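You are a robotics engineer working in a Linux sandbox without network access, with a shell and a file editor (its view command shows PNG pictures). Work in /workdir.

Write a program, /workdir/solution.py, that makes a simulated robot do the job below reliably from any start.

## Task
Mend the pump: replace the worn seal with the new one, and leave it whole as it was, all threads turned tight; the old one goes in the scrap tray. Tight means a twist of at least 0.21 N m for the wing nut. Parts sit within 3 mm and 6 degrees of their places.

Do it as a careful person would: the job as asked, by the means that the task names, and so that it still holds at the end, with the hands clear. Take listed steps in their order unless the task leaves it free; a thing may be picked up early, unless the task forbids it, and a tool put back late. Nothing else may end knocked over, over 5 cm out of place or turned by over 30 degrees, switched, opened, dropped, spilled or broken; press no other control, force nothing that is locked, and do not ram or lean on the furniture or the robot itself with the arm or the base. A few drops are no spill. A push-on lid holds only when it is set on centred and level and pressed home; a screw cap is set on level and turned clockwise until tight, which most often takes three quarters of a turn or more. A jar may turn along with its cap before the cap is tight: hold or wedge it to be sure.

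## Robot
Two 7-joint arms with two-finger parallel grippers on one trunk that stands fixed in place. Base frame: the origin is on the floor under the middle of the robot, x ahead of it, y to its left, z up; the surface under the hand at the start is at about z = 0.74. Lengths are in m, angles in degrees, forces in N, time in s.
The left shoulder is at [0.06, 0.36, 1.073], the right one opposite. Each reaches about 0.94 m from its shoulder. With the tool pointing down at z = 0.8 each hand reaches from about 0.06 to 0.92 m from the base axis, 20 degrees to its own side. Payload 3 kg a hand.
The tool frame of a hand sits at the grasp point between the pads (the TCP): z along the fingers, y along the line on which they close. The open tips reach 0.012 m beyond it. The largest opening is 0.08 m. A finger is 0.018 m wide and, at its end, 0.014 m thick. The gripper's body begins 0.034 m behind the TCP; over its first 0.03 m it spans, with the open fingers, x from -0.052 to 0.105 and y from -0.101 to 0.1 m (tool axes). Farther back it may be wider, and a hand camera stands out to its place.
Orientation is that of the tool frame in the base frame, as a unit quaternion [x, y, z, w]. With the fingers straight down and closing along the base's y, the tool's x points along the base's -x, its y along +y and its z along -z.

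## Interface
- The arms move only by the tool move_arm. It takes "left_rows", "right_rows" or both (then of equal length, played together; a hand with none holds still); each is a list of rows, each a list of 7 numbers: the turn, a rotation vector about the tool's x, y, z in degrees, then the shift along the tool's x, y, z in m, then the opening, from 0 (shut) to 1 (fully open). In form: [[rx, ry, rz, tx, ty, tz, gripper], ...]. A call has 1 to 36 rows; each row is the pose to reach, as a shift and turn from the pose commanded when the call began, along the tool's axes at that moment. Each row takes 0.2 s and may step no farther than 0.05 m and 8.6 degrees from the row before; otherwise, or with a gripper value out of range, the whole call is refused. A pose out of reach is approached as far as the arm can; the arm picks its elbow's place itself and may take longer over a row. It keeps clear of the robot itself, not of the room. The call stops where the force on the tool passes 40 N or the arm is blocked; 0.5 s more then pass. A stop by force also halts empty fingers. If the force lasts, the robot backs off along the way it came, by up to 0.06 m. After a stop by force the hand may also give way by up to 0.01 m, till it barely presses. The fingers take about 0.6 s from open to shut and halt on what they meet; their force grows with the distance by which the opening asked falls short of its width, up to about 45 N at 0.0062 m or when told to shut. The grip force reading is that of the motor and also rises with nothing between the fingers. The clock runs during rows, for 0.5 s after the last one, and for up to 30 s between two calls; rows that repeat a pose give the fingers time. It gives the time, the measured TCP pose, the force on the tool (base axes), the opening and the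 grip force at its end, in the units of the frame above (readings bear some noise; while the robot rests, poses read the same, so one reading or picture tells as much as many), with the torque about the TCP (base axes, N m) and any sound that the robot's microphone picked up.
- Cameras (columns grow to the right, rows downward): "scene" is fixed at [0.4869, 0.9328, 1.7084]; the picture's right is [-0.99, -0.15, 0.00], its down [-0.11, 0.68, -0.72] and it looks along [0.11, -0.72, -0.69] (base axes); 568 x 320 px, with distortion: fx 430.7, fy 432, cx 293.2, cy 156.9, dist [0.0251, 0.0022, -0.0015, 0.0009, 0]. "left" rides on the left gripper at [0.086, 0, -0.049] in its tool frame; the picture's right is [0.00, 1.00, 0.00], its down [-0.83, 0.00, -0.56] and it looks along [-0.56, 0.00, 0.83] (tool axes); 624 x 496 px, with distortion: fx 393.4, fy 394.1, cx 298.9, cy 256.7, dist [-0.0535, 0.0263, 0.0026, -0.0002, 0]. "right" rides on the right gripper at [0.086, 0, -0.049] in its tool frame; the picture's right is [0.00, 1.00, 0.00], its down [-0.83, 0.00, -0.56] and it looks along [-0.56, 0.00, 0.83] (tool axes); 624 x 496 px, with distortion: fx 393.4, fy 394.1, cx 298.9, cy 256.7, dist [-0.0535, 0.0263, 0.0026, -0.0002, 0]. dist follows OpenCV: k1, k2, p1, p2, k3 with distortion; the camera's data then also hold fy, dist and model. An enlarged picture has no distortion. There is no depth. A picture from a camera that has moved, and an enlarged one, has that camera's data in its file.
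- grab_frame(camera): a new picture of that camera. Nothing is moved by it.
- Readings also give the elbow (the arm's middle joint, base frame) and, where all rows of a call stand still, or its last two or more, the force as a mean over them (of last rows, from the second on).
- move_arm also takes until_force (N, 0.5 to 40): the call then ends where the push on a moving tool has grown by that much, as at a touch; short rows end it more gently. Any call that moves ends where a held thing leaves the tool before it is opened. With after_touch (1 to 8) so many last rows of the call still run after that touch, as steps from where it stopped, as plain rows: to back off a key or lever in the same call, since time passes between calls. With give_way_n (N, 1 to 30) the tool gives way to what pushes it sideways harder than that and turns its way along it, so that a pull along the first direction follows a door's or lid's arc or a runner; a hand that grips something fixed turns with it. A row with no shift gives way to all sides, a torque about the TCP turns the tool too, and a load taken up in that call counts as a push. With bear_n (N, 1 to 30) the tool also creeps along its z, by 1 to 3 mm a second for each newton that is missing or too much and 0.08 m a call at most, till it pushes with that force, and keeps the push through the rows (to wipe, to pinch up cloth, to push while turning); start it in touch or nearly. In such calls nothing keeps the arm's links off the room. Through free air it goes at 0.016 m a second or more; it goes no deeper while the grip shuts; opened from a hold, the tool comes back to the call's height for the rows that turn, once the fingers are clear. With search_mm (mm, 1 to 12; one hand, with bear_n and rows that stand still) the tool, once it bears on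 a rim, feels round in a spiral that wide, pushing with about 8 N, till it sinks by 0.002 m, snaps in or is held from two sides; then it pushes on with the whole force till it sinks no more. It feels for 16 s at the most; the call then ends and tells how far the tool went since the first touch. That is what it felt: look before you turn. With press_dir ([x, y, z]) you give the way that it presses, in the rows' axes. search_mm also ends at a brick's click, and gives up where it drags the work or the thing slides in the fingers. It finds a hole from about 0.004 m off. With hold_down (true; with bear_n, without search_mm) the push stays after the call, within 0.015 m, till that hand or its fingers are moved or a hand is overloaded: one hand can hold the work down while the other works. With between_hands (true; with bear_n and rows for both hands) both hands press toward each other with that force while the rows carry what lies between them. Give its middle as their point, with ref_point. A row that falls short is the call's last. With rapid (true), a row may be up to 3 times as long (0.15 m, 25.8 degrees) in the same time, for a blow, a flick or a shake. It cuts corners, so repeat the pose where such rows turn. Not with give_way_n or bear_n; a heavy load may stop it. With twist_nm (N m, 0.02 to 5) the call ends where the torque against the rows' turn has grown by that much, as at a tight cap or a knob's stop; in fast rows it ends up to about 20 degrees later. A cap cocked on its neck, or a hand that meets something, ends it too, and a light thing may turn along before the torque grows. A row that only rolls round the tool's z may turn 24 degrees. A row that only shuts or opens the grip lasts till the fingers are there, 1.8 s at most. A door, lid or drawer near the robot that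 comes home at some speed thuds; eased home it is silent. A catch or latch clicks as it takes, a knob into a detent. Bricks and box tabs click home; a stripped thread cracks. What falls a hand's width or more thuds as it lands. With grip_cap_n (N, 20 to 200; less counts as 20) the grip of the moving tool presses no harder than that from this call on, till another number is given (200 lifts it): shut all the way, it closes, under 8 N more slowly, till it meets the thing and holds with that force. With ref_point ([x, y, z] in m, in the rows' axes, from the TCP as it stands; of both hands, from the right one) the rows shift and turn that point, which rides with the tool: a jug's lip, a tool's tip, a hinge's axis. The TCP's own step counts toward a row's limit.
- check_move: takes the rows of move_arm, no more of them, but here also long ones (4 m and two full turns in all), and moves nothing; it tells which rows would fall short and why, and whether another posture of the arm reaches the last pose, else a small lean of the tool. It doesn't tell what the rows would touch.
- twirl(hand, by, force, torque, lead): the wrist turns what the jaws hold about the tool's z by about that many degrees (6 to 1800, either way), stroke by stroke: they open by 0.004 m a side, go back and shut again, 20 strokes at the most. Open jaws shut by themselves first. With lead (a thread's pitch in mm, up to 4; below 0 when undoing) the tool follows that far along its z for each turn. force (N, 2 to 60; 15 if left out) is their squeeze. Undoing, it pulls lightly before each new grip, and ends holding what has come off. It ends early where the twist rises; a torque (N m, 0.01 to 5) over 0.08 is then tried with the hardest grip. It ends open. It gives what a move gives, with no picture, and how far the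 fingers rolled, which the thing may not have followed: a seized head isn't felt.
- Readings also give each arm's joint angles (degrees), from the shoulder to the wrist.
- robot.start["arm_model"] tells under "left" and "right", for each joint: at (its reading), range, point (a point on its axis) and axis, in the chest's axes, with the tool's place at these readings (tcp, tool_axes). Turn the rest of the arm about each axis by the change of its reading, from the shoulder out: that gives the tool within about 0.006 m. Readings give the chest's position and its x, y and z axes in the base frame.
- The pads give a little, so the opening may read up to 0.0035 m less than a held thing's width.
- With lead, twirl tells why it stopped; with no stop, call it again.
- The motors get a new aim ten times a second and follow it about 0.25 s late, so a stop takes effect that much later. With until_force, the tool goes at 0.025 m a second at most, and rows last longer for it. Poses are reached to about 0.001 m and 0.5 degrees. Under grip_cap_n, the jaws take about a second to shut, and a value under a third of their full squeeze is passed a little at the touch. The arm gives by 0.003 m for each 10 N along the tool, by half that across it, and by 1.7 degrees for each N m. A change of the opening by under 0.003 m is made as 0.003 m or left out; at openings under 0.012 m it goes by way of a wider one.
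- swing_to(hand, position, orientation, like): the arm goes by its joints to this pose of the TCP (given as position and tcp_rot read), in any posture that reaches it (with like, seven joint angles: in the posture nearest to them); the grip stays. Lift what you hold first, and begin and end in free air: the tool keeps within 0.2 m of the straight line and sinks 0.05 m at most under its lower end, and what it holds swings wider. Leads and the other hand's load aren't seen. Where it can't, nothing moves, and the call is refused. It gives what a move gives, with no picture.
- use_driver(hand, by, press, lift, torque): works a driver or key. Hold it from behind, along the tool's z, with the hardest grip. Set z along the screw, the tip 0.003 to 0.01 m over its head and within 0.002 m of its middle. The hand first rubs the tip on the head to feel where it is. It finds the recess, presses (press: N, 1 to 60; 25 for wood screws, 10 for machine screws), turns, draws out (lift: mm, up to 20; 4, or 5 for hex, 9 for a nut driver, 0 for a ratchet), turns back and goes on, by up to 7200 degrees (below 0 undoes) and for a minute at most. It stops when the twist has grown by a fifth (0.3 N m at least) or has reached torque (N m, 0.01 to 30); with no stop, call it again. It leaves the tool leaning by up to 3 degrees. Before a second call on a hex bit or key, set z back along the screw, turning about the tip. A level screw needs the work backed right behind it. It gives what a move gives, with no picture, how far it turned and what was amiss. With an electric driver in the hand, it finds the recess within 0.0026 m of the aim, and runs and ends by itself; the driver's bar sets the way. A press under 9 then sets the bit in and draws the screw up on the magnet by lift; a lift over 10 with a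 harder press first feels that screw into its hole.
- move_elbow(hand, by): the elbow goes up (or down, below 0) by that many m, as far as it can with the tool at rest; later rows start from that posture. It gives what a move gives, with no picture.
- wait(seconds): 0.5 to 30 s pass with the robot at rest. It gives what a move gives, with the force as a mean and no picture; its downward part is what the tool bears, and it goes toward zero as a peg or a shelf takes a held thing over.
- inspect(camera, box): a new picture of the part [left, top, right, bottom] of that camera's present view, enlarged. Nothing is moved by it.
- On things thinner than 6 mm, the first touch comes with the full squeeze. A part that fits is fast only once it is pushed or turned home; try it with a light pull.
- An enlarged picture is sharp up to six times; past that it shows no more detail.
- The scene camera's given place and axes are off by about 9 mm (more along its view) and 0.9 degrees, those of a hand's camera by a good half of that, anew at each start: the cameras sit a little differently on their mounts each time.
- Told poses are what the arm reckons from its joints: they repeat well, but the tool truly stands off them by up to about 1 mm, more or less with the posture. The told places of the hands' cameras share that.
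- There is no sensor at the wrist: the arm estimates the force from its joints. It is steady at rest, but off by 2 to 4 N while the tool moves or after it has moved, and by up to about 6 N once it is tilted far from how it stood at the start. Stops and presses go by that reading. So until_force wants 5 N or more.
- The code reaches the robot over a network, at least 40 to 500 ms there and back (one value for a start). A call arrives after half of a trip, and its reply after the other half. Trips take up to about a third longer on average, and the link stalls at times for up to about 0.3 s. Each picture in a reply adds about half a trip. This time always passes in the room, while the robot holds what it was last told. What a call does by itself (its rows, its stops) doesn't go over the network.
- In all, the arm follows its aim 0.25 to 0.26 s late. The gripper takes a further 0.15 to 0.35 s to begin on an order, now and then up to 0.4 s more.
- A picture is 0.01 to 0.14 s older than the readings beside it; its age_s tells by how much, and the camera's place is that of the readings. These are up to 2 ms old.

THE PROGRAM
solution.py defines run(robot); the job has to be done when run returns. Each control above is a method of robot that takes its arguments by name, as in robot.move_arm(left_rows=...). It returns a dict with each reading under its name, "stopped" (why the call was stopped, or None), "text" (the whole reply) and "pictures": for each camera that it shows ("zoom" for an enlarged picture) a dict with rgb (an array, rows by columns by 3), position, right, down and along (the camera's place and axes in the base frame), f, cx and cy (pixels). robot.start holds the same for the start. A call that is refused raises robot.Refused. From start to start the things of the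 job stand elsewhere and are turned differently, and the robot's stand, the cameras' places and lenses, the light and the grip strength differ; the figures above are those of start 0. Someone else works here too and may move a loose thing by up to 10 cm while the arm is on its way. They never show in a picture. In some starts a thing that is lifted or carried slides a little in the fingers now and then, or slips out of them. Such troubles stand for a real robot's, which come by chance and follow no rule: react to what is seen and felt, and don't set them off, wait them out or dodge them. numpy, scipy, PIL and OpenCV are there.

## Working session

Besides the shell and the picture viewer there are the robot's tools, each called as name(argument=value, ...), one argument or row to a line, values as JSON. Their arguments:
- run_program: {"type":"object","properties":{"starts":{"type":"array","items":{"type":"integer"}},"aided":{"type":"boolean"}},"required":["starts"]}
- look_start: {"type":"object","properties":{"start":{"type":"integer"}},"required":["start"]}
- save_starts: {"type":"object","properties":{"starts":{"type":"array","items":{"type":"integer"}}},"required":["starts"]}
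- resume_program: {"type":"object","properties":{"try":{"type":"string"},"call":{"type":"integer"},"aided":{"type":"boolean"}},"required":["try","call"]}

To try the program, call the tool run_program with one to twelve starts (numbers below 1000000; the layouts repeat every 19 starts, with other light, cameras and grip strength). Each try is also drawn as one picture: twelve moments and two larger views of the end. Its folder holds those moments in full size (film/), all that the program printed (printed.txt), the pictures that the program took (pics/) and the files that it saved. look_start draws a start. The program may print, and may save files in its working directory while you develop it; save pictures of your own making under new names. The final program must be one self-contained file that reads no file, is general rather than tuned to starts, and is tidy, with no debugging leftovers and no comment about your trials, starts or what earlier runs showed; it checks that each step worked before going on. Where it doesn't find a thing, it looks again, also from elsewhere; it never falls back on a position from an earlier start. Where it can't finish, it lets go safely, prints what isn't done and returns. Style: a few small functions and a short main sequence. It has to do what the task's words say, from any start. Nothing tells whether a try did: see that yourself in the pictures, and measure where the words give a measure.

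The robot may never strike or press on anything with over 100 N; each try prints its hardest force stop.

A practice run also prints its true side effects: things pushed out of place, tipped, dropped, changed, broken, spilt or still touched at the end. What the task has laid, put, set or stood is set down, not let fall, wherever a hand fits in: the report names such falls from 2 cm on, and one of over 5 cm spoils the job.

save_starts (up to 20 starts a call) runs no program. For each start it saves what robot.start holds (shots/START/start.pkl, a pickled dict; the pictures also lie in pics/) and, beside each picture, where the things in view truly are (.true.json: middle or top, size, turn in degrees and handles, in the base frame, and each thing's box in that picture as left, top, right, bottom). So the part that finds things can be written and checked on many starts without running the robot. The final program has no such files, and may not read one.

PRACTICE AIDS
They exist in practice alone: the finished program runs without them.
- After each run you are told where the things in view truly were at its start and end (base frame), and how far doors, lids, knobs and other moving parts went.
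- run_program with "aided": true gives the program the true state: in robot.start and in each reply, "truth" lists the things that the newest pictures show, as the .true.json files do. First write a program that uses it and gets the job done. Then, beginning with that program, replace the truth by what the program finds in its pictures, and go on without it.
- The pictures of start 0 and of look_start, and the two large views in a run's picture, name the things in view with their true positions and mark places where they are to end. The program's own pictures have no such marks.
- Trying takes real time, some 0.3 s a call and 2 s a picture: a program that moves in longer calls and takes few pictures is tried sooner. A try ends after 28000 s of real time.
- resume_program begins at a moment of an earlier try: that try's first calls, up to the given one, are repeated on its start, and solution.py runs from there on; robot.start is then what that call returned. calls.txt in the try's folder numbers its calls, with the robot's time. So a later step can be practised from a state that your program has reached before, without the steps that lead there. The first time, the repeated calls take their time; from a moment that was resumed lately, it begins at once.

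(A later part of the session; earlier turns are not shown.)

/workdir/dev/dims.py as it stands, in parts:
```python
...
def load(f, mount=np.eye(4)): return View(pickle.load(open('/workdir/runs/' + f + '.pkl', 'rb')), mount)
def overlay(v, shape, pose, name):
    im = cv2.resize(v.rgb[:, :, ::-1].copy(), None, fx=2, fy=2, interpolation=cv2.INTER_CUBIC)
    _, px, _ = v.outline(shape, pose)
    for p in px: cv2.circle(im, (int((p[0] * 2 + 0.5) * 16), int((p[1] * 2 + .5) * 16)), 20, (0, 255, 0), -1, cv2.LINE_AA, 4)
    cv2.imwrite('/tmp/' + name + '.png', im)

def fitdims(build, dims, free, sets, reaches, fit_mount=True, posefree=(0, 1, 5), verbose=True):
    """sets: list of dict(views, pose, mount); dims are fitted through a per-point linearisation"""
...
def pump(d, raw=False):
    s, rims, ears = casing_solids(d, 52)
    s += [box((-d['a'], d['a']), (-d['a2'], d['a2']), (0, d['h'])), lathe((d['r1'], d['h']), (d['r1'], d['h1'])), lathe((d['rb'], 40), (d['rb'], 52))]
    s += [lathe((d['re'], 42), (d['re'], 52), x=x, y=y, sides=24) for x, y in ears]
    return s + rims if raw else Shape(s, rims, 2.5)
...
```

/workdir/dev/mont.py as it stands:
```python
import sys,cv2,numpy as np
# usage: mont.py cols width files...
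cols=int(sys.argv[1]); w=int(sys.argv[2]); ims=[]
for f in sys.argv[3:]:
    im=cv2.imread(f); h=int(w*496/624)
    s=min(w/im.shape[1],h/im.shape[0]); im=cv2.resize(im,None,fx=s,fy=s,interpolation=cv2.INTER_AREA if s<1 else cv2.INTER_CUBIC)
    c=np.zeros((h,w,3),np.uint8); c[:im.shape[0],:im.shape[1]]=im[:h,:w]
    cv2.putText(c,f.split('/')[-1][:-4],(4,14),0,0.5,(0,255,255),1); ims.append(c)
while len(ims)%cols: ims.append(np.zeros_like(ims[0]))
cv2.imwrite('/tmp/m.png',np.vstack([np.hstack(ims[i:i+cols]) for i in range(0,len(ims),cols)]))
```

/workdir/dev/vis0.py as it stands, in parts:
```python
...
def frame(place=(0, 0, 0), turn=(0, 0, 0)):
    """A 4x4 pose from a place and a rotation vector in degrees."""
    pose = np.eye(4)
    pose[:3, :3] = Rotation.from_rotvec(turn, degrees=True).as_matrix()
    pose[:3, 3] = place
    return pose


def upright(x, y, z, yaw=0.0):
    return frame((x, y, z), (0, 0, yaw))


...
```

```bash
cd /workdir; python3 dev/mont.py 4 400 runs/022_start0/{pump,casing,nut,ret,imp}{0,1,2,3}.png
```

```text
(no output)
```

View /tmp/m.png

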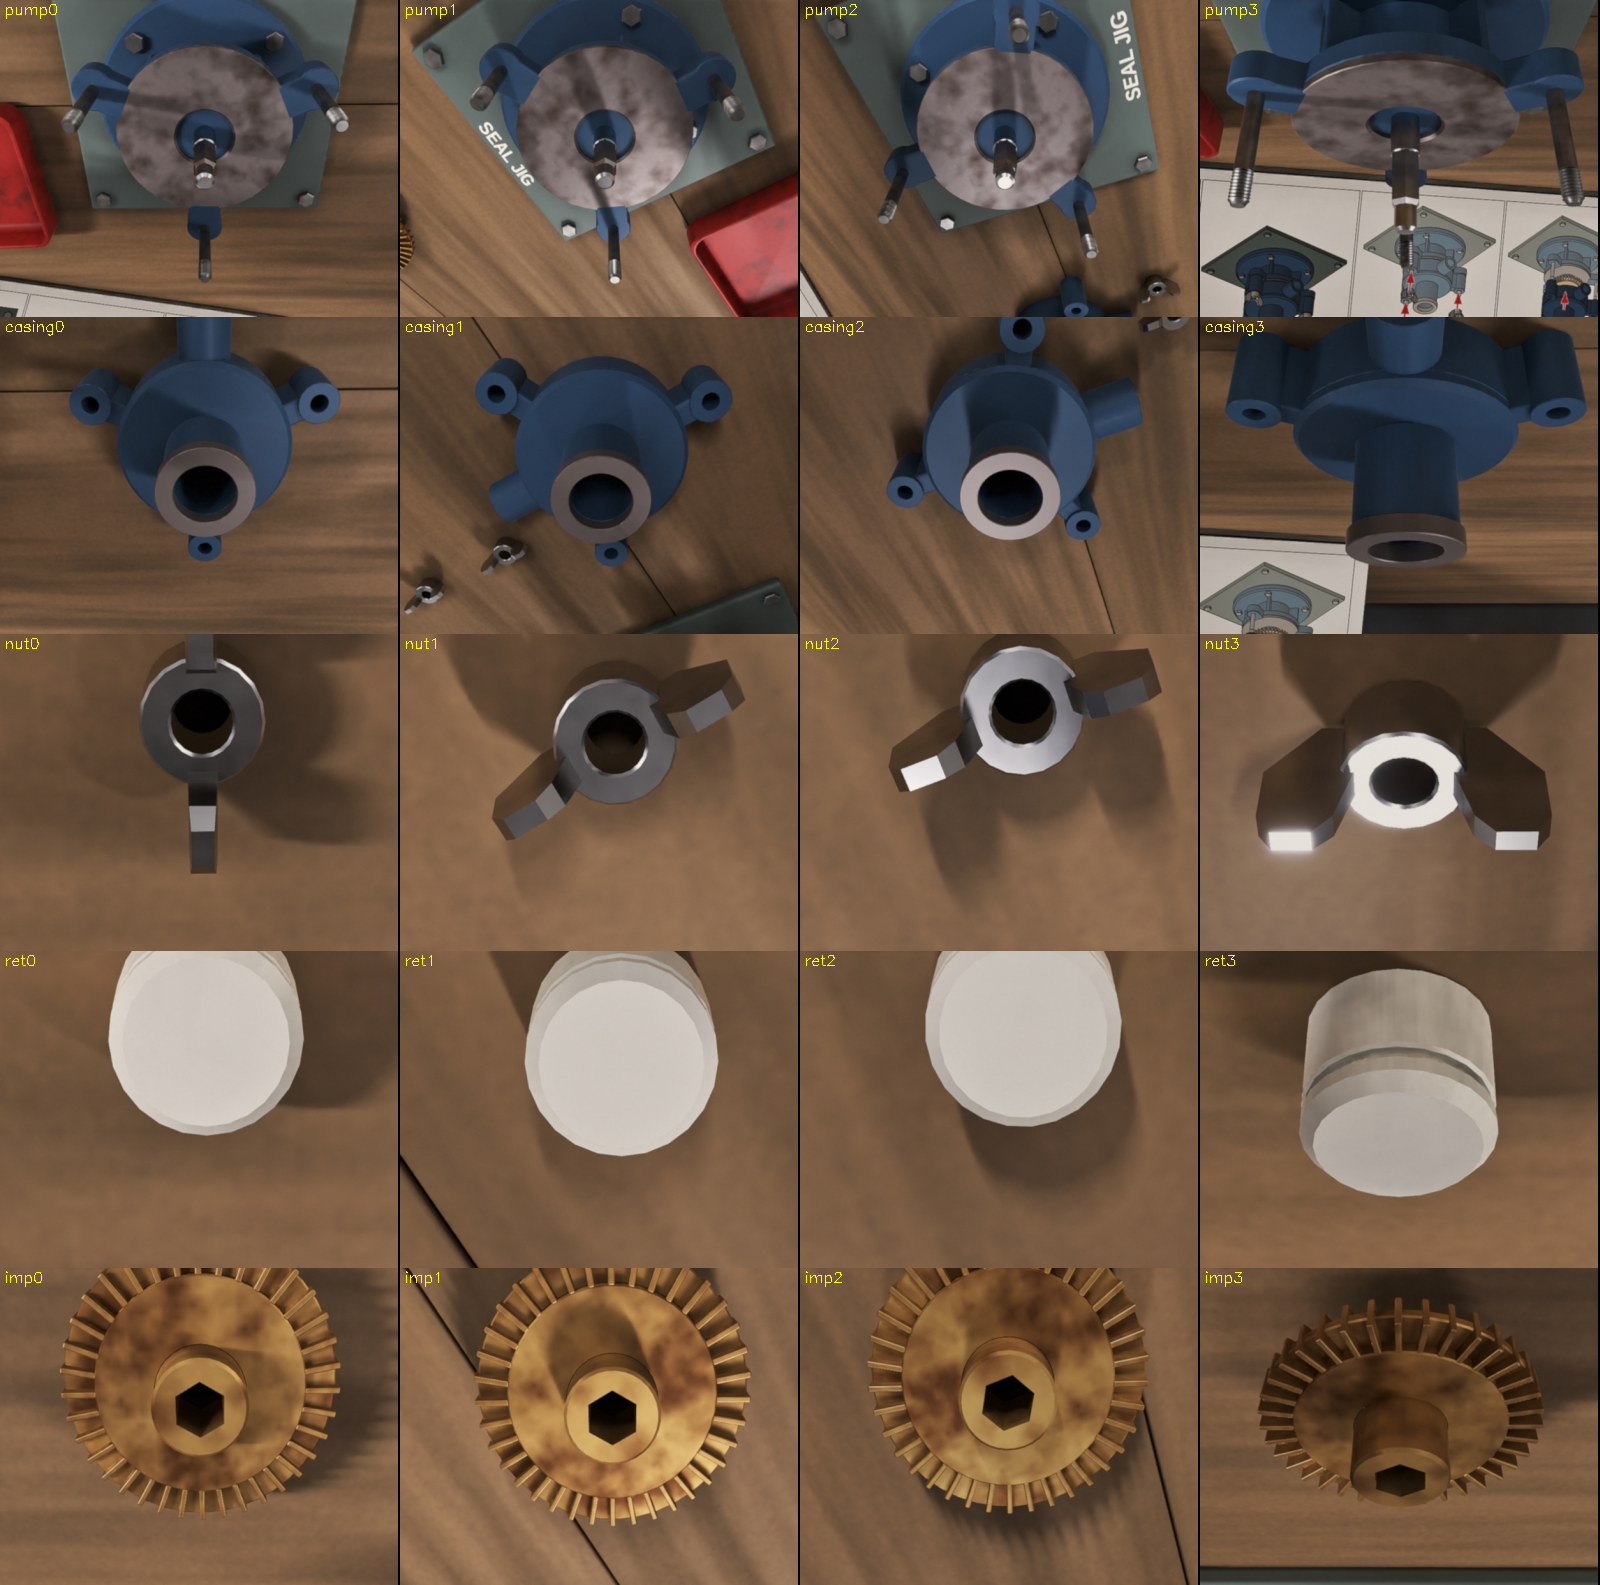

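```bash
cd /workdir; python3 dev/mont.py 4 450 runs/021_start0/cal{0,1,2,3,4,5,6}.png runs/021_start0/wide{0,1,2,3,4}.png; sed -n '/^def run/,$p' runs/021_start0/solution.py
```

```text
def run(robot):
    L = Hand(robot, 'left'); L.yaw = 0
    R = Hand(robot, 'right'); R.yaw = 0
    goy(R, [0.35, -0.42, 1.05])
    c = np.array([t for t in robot.start['truth'] if 'casing' in t['name']][0]['centre']) * [1, 1, 0] - [0.001, 0, 0]
    print(c)
    for i, p in enumerate([[0.55, 0.12, 1.10], [0.40, 0.28, 1.10], [0.40, -0.02, 1.10], c + [0.0, -0.14, 1.10], c + [0.0, 0.12, 1.10]]):
        goy(L, p, hold=1)
        zoom(robot, 'wide%d' % i, [0, 0, 624, 496])
    for i, (z, yaw) in enumerate([(0.96, 0), (0.96, 75), (0.96, -75), (0.96, -150), (0.90, -120), (0.90, -30), (0.90, 60)]):
        goy(L, c + [0, 0, z], yaw, hold=1)
        zoom(robot, 'cal%d' % i, [130, 20, 470, 380] if z > 0.93 else [80, 0, 520, 400])
    goy(L, c + [0, 0, 0.9], 0, 0.6)
    goy(L, c + [0, 0, 0.845], hold=1); goy(L, g=0); print(L.get('position'), L.get('finger_gap')); goy(L, g=0.6)
    goy(L, c + [0, 0, 0.88]); goy(L, yaw=-90); goy(L, c + [0, 0, 0.853], hold=1); goy(L, g=0); print(L.get('position'), L.get('finger_gap')); goy(L, g=0.6)
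    goy(L, c + [0, 0, 0.9])
    goy(L, c + [-0.1, 0.2, 0.9], 0, 0); goy(L, c + [-0.1, 0.2, 0.77]); goy(L, c + [-0.1, 0.2, 0.74], step=0.002, until_force=5); print('touch', L.get('position'))
    goy(L, L.p + [0, 0, 0.1])
    r = robot.swing_to(hand='left', position=[float(v) for v in c + [-0.1, 0.2, 0.85]], orientation=[0, 1, 0, 0], like=L.last['left_joint angles'])
    print(r['clock'] - L.last['clock'], r['left_position'], r['left_tcp_rot'], r['stopped'])
```

View /tmp/m.png

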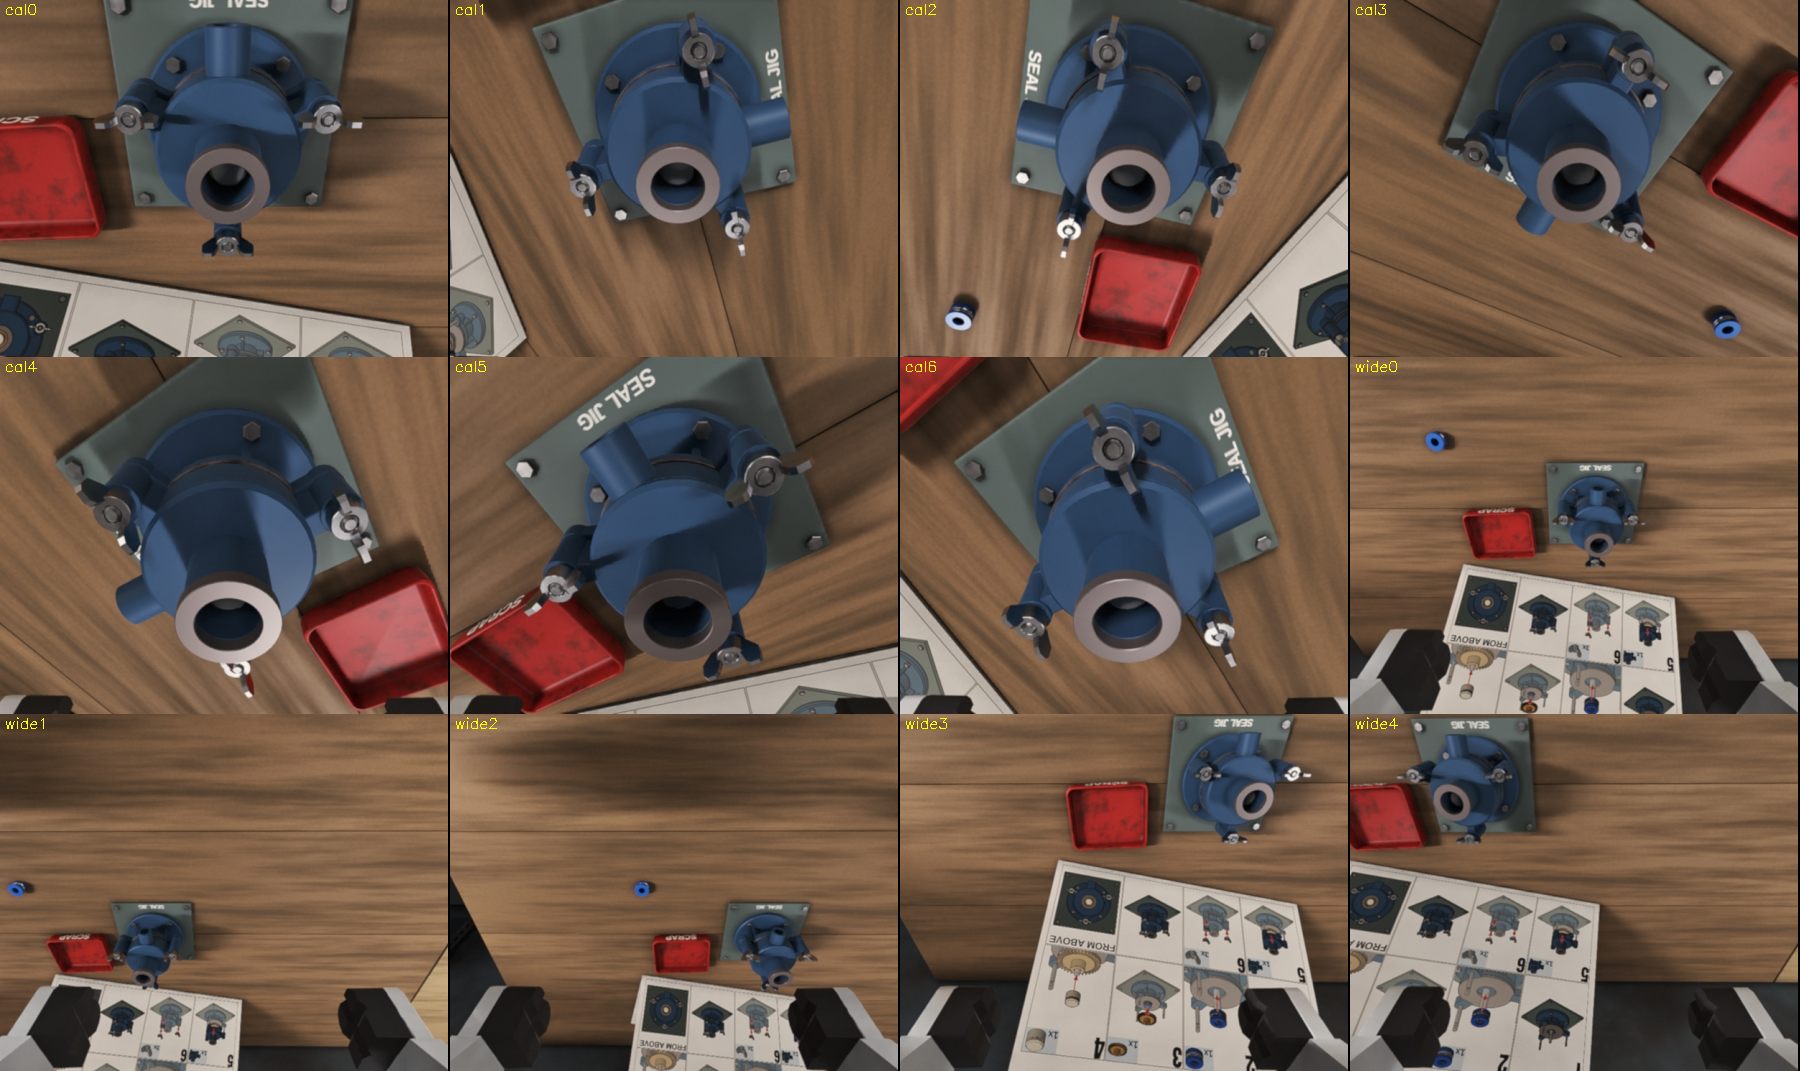

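```bash
cd /workdir/dev; cat > d1.py <<'EOF'
from dims import *
D.update(a=75,a2=75,r1=58,h=6,h1=13,hb=28,rb=37,ho=14)
sets=[dict(views=[load('021_start%d/cal%d'%(s,i)) for i in range(7)], pose=upright(*p,0.74), mount=np.eye(4)) for s,p in ((0,(0.675,0.16)),)]
D=fitdims(pump,D,['a','a2','r1','rb','hb'],sets,[0.008,0.006,0.004,0.004,0.003])
D=fitdims(pump,D,[k for k in D if k not in('ht','cb')],sets,[0.003,0.002,0.002,0.0015,0.001])
for i in (0,4,5,6): overlay(sets[0]['views'][i],pump(D),sets[0]['pose'],'o%d'%i)
pickle.dump((D,sets[0]['mount'],sets[0]['pose']),open('/tmp/d1.pkl','wb'))
EOF
time python3 d1.py; python3 mont.py 2 900 /tmp/o{0,4,5,6}.png
```

```text
{'a': 75.61, 'a2': 76.43, 'r1': 59.92, 'rb': 39.58, 'hb': 23.88}
[0.6754 0.16   0.74  ] [ 0.     0.    -3.669] mount [ 5.5726  0.486  -4.4658] [-0.5818 -2.4645  3.3071]
{'R': 50.02, 'ex': -21.96, 'ey': 45.04, 'rb': 38.98, 'hb': 24.57, 'rn': 17.55, 'hf': 57.22, 'rf': 19.1, 're': 8.31, 'he': 26.16, 'ro': 9.15, 'lo': 56.78, 'ho': 13.0, 'ri': 11.28, 'a': 74.77, 'a2': 75.58, 'h': 6.37, 'r1': 59.05, 'h1': 13.03}
[0.6756 0.1599 0.74  ] [ 0.      0.     -0.0954] mount [-0.3137  0.3754 -2.3203] [-0.6232 -0.3369  0.2202]
real	0m13.255s
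user	0m15.488s
sys	0m1.171s
```

View /tmp/m.png

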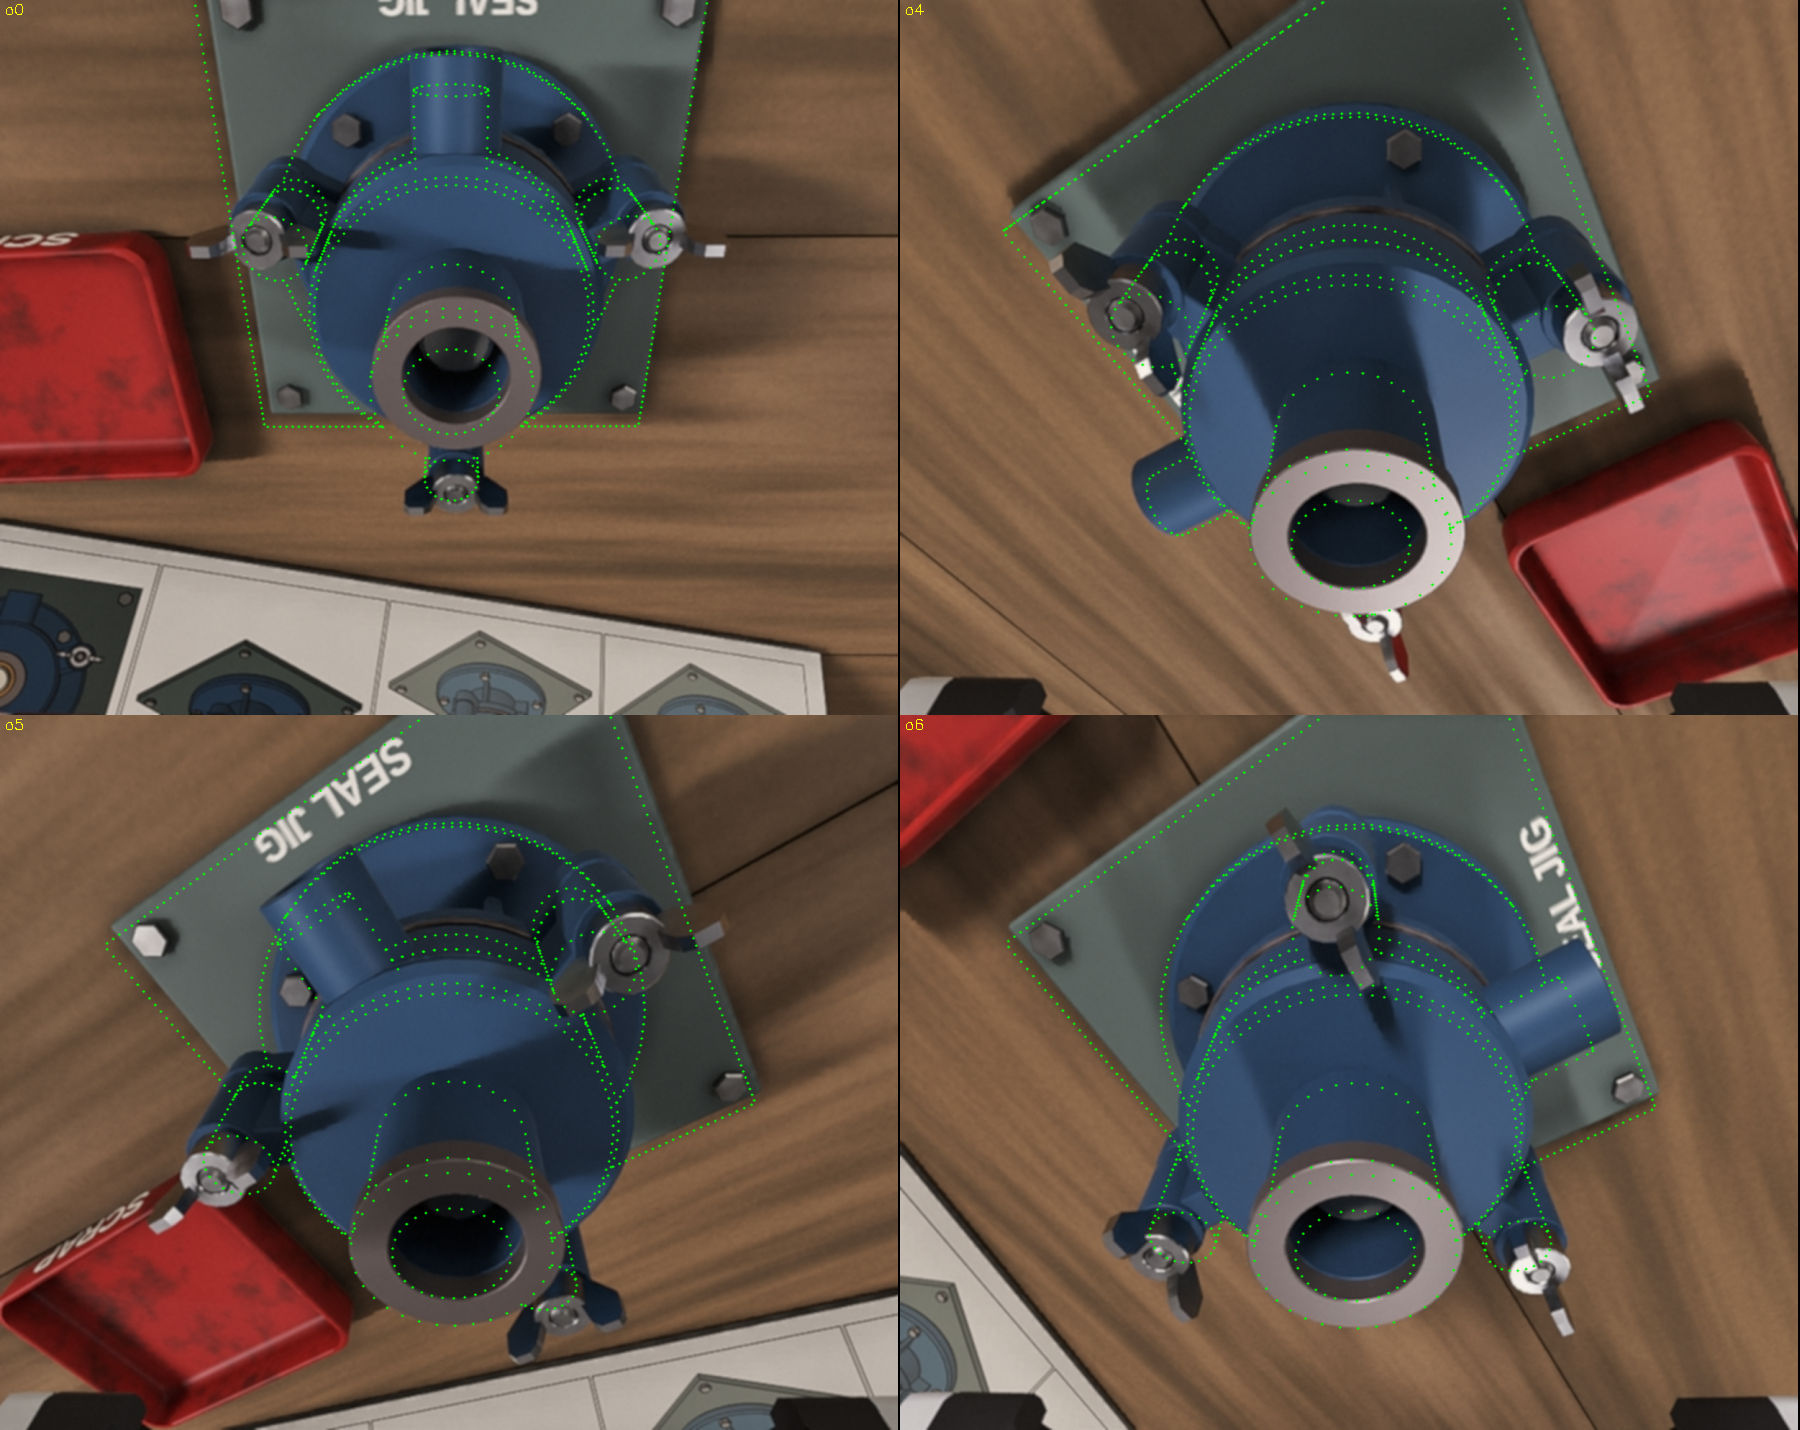

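```bash
cd /workdir/dev; cat > ba.py <<'EOF'
from dims import *
import itertools
def rays(v, px, mount):
    P = v.told @ mount
    d = np.c_[(px - v.centre) / v.f, np.ones(len(px))] @ P[:3, :3].T
    return P[:3, 3], d / np.linalg.norm(d, axis=1, keepdims=True)
def tri(a, pa, b, pb, m):
    o1, d1 = rays(a, pa, m); o2, d2 = rays(b, pb, m)
    n = np.cross(d1, d2); nn = np.linalg.norm(n, axis=1)
    gap = ((o2 - o1) * n).sum(1) / nn
    t = (np.cross(o2 - o1, d2) * n).sum(1) / nn ** 2
    return o1 + t[:, None] * d1, gap, t
def plane(v, px, m, z=0.74):
    o, d = rays(v, px, m); return o + d * ((z - o[2]) / d[:, 2])[:, None]
def calib(views):
    sift = cv2.SIFT_create(contrastThreshold=0.008, edgeThreshold=8)
    F = [sift.detectAndCompute(cv2.cvtColor(v.rgb, cv2.COLOR_RGB2GRAY), None) for v in views]
    pairs = []
    for i, j in itertools.combinations(range(len(views)), 2):
        ms = [m for m, n in cv2.BFMatcher().knnMatch(F[i][1], F[j][1], k=2) if m.distance < 0.8 * n.distance]
        pa = np.array([F[i][0][m.queryIdx].pt for m in ms]).reshape(-1, 2) - 0.25; pb = np.array([F[j][0][m.trainIdx].pt for m in ms]).reshape(-1, 2) - 0.25
        if len(pa) == 0: continue
        k = np.linalg.norm(plane(views[i], pa, np.eye(4)) - plane(views[j], pb, np.eye(4)), axis=1) < 0.02
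        if k.any(): pairs.append((views[i], pa[k], views[j], pb[k]))
    x = np.zeros(6)
    def res(x):
        m = frame(x[:3] / 1000, x[3:])
        return np.concatenate([((plane(a, pa, m) - plane(b, pb, m))[:, :2] * 1000).ravel() for a, pa, b, pb in pairs])
    for s in (3, 1, 0.4): x = least_squares(res, x, loss='cauchy', f_scale=s).x
    r = res(x); print(len(r) // 2, (abs(r) < 0.5).mean(), x)
    return frame(x[:3] / 1000, x[3:])
if __name__ == '__main__':
    M = {}
    for s in (0, 3, 17, 101, 106, 208):
        M[s] = calib([load('021_start%d/cal%d' % (s, i)) for i in range(7)] + [load('021_start%d/wide%d' % (s, i)) for i in range(5)])
    pickle.dump(M, open('mounts.pkl', 'wb'))
EOF
time python3 ba.py
```

```text
2889 0.49601938386985117 [-0.334   3.9838 10.2169 -0.2734 -0.6338 -0.0299]
2635 0.4426944971537002 [ 2.8759  4.5394  6.7599  0.2303 -0.0918 -0.1968]
3429 0.4233012540099154 [ 1.1173 -7.1373  5.0194 -0.6277 -0.0546 -0.1402]
3506 0.40259555048488305 [-5.4609  0.5509 -4.892   0.1827 -0.1729 -0.4036]
4128 0.48631298449612403 [ 1.6028  1.1082 -3.0938  0.2504  0.1314  0.2874]
3207 0.3487683193015279 [-2.3943  4.594  -2.0367 -0.0877 -0.0452 -0.3561]
real	0m26.736s
user	0m48.293s
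sys	0m1.018s
```

```bash
cd /workdir/dev; cat > d1.py <<'EOF'
from dims import *
M=pickle.load(open('mounts.pkl','rb'))
D.update(a=75,a2=75,r1=58,h=6,h1=13,hb=26,rb=38,ho=12,lo=62,ro=11,ri=12.5)
sets=[dict(views=[load('021_start%d/cal%d'%(s,i),M[s]) for i in range(7)], pose=upright(*p,0.74), mount=M[s]) for s,p in ((0,(0.675,0.16)),)]
D=fitdims(pump,D,[k for k in D if k not in('ht','cb')],sets,[0.004,0.003,0.002,0.002,0.0015,0.001],fit_mount=False)
for i in (0,4,5,6): overlay(sets[0]['views'][i],pump(D),sets[0]['pose'],'o%d'%i)
pickle.dump((D,sets[0]['mount'],sets[0]['pose']),open('/tmp/d1.pkl','wb'))
EOF
time python3 d1.py; python3 mont.py 2 900 /tmp/o{0,4,5,6}.png
```

```text
{'R': 51.16, 'ex': -21.43, 'ey': 46.11, 'rb': 37.91, 'hb': 25.61, 'rn': 16.95, 'hf': 55.84, 'rf': 18.43, 're': 8.37, 'he': 26.42, 'ro': 10.67, 'lo': 62.95, 'ho': 11.89, 'ri': 11.76, 'a': 71.53, 'a2': 75.1, 'h': 5.23, 'r1': 57.18, 'h1': 9.78}
[0.6763 0.1599 0.74  ] [ 0.     0.    -0.018] mount [-0.334   3.9838 10.2169] [-0.2734 -0.6338 -0.0299]
real	0m7.928s
user	0m9.650s
sys	0m0.632s
```

View /tmp/m.png

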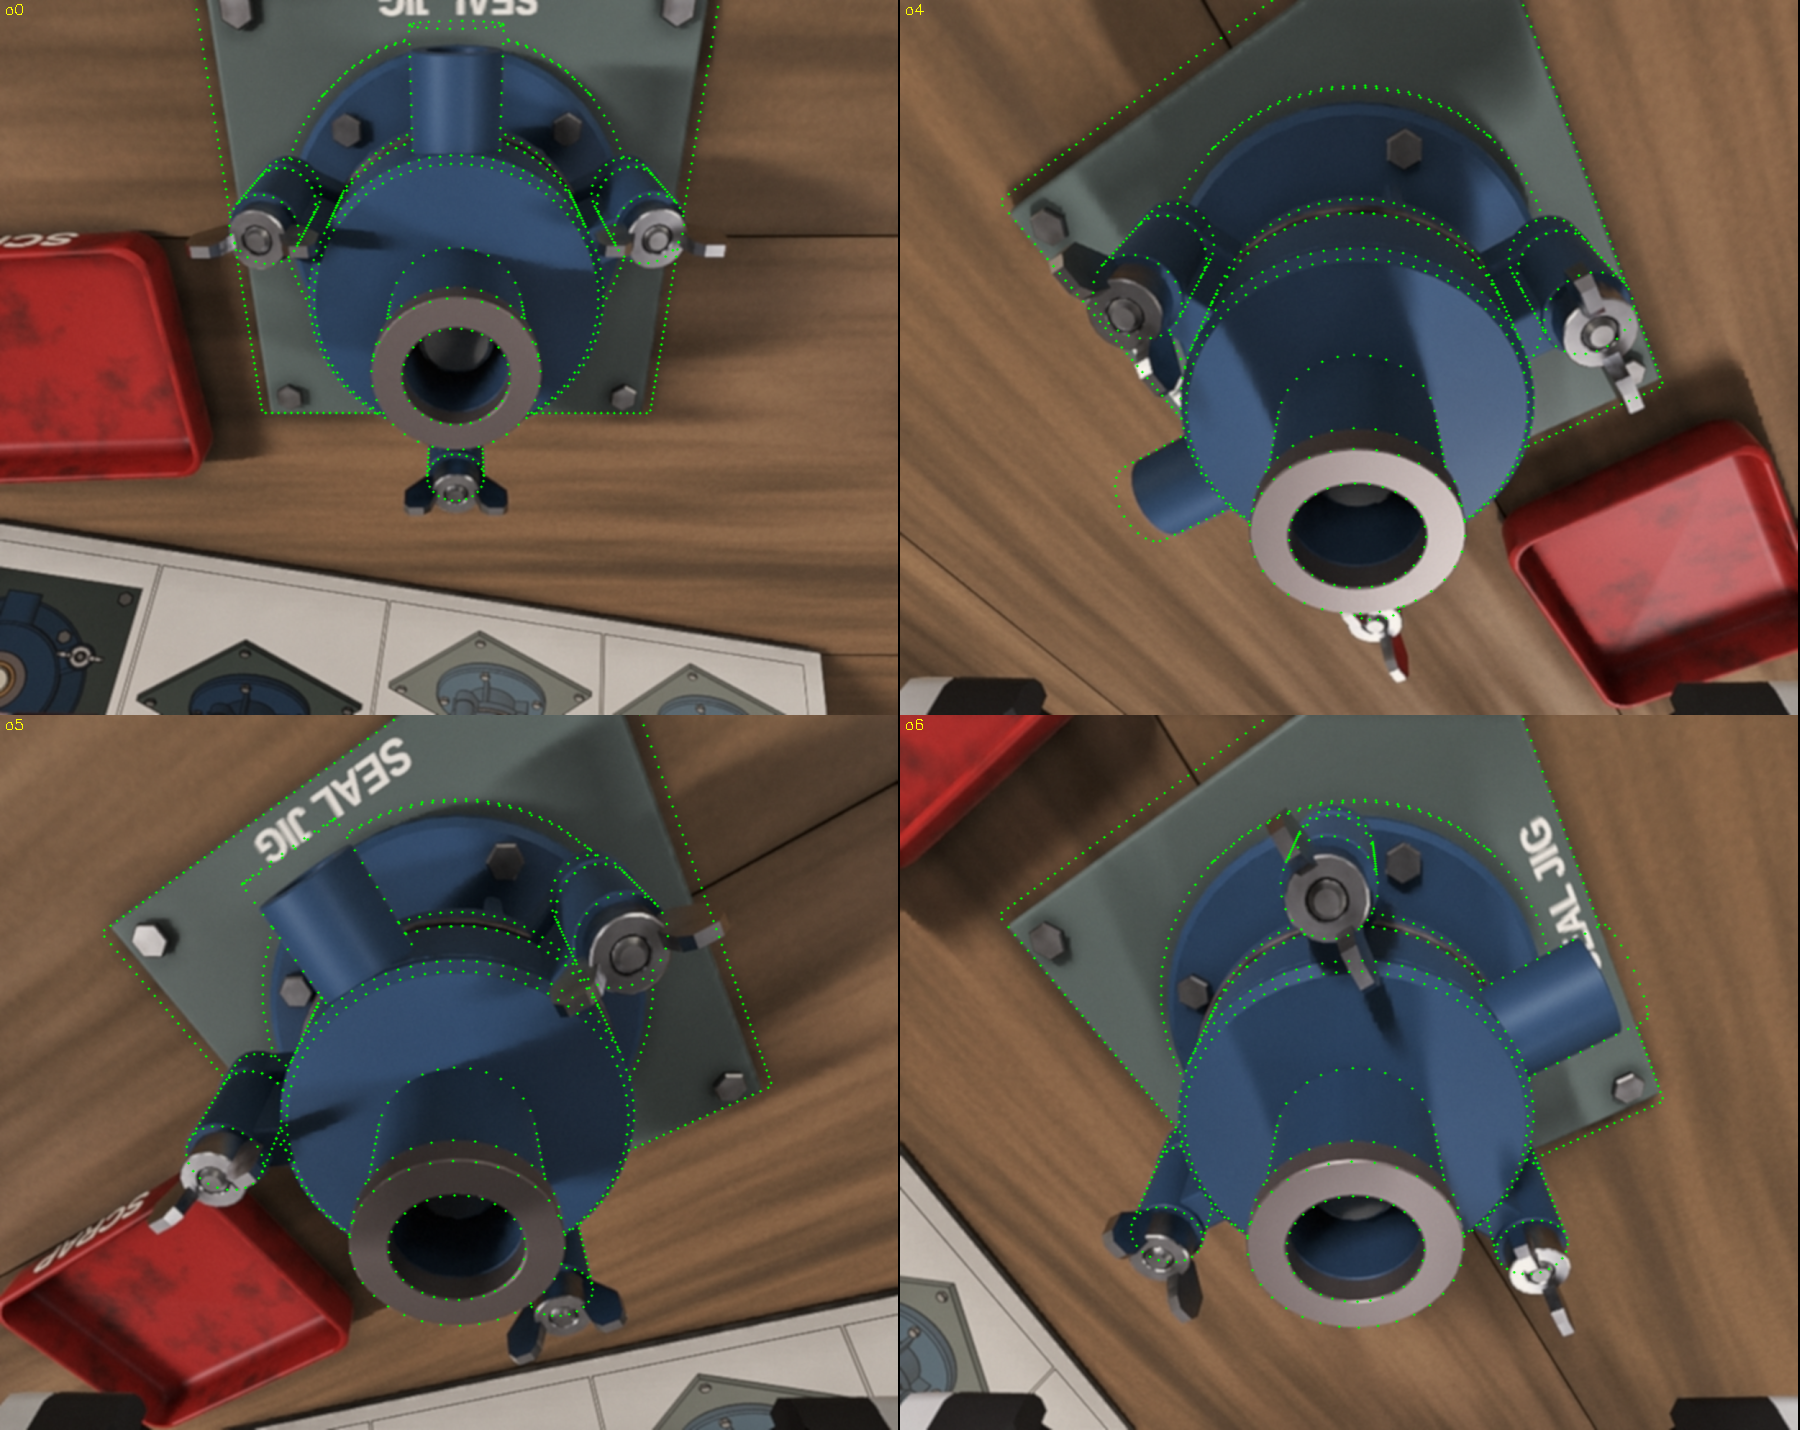

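```bash
cd /workdir/dev; cat > d1.py <<'EOF'
from dims import *
M=pickle.load(open('mounts.pkl','rb'))
D.update(a=70,a2=70,r1=53,h=6,h1=12,hb=26,rb=38,ho=12,lo=58,ro=11,ri=12,rf=18.5,rn=17,hf=56,re=8.5)
for s in (3,101,208,17,106): print(s, open('../runs/021_start%d/printed.txt'%s).read().split('\n')[:4])
sets=[dict(views=[load('021_start%d/cal%d'%(s,i),M[s]) for i in range(7)], pose=upright(*p,0.74), mount=M[s]) for s,p in ((0,(0.675,0.16)),)]
D=fitdims(pump,D,[k for k in D if k not in('ht','cb')],sets,[0.003,0.002,0.002,0.0015,0.001],fit_mount=False)
D=fitdims(pump,D,[k for k in D if k not in('ht','cb')],sets,[0.0015,0.001,0.001],fit_mount=True)
for i in (0,4,5,6): overlay(sets[0]['views'][i],pump(D),sets[0]['pose'],'o%d'%i)
pickle.dump((D,sets[0]['mount'],sets[0]['pose']),open('/tmp/d1.pkl','wb'))
EOF
time python3 d1.py; python3 mont.py 2 900 /tmp/o{0,4,5,6}.png
```

```text
3 ['[0.675 0.11  0.   ]', '[0.675  0.11   0.8449] 0.0369', '[0.6753 0.1104 0.8526] 0.0352', 'touch [0.5751 0.3105 0.7525]']
101 ['[0.625 0.06  0.   ]', '[0.6249 0.0605 0.8455] 0.0368', '[0.625  0.0604 0.8534] 0.0352', 'touch [0.5247 0.2605 0.7525]']
208 ['[0.625 0.11  0.   ]', '[0.6253 0.1101 0.8449] 0.0371', '[0.6255 0.1103 0.8529] 0.035', 'touch [0.5251 0.3103 0.7525]']
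17 ['[0.775 0.11  0.   ]', '[0.7225 0.1121 0.8448] 0.0', '[0.7235 0.1116 0.865 ] 0.0', 'touch [0.6683 0.312  0.7528]']
106 ['[0.725 0.01  0.   ]', '[0.6675 0.0294 0.8448] 0.0', '[0.6672 0.0296 0.8523] 0.0', 'touch [0.5673 0.2295 0.7524]']
{'R': 51.19, 'ex': -22.35, 'ey': 46.21, 'rb': 37.92, 'hb': 25.56, 'rn': 16.95, 'hf': 55.82, 'rf': 18.43, 're': 8.24, 'he': 26.28, 'ro': 10.67, 'lo': 57.81, 'ho': 11.87, 'ri': 11.77, 'a': 71.6, 'a2': 71.88, 'h': 4.92, 'r1': 54.08, 'h1': 13.73}
[0.6763 0.1599 0.74  ] [0.     0.     0.0271] mount [-0.334   3.9838 10.2169] [-0.2734 -0.6338 -0.0299]
{'R': 50.97, 'ex': -21.87, 'ey': 45.96, 'rb': 37.65, 'hb': 26.36, 'rn': 16.9, 'hf': 56.18, 'rf': 18.41, 're': 8.21, 'he': 26.58, 'ro': 10.61, 'lo': 57.52, 'ho': 12.37, 'ri': 11.7, 'a': 71.21, 'a2': 71.5, 'h': 5.96, 'r1': 53.79, 'h1': 14.65}
[0.6763 0.1599 0.74  ] [ 0.      0.     -3.8514] mount [ 4.8836  4.1263 10.7056] [-0.2935 -2.8154  3.1576]
real	0m9.221s
user	0m11.415s
sys	0m0.812s
```

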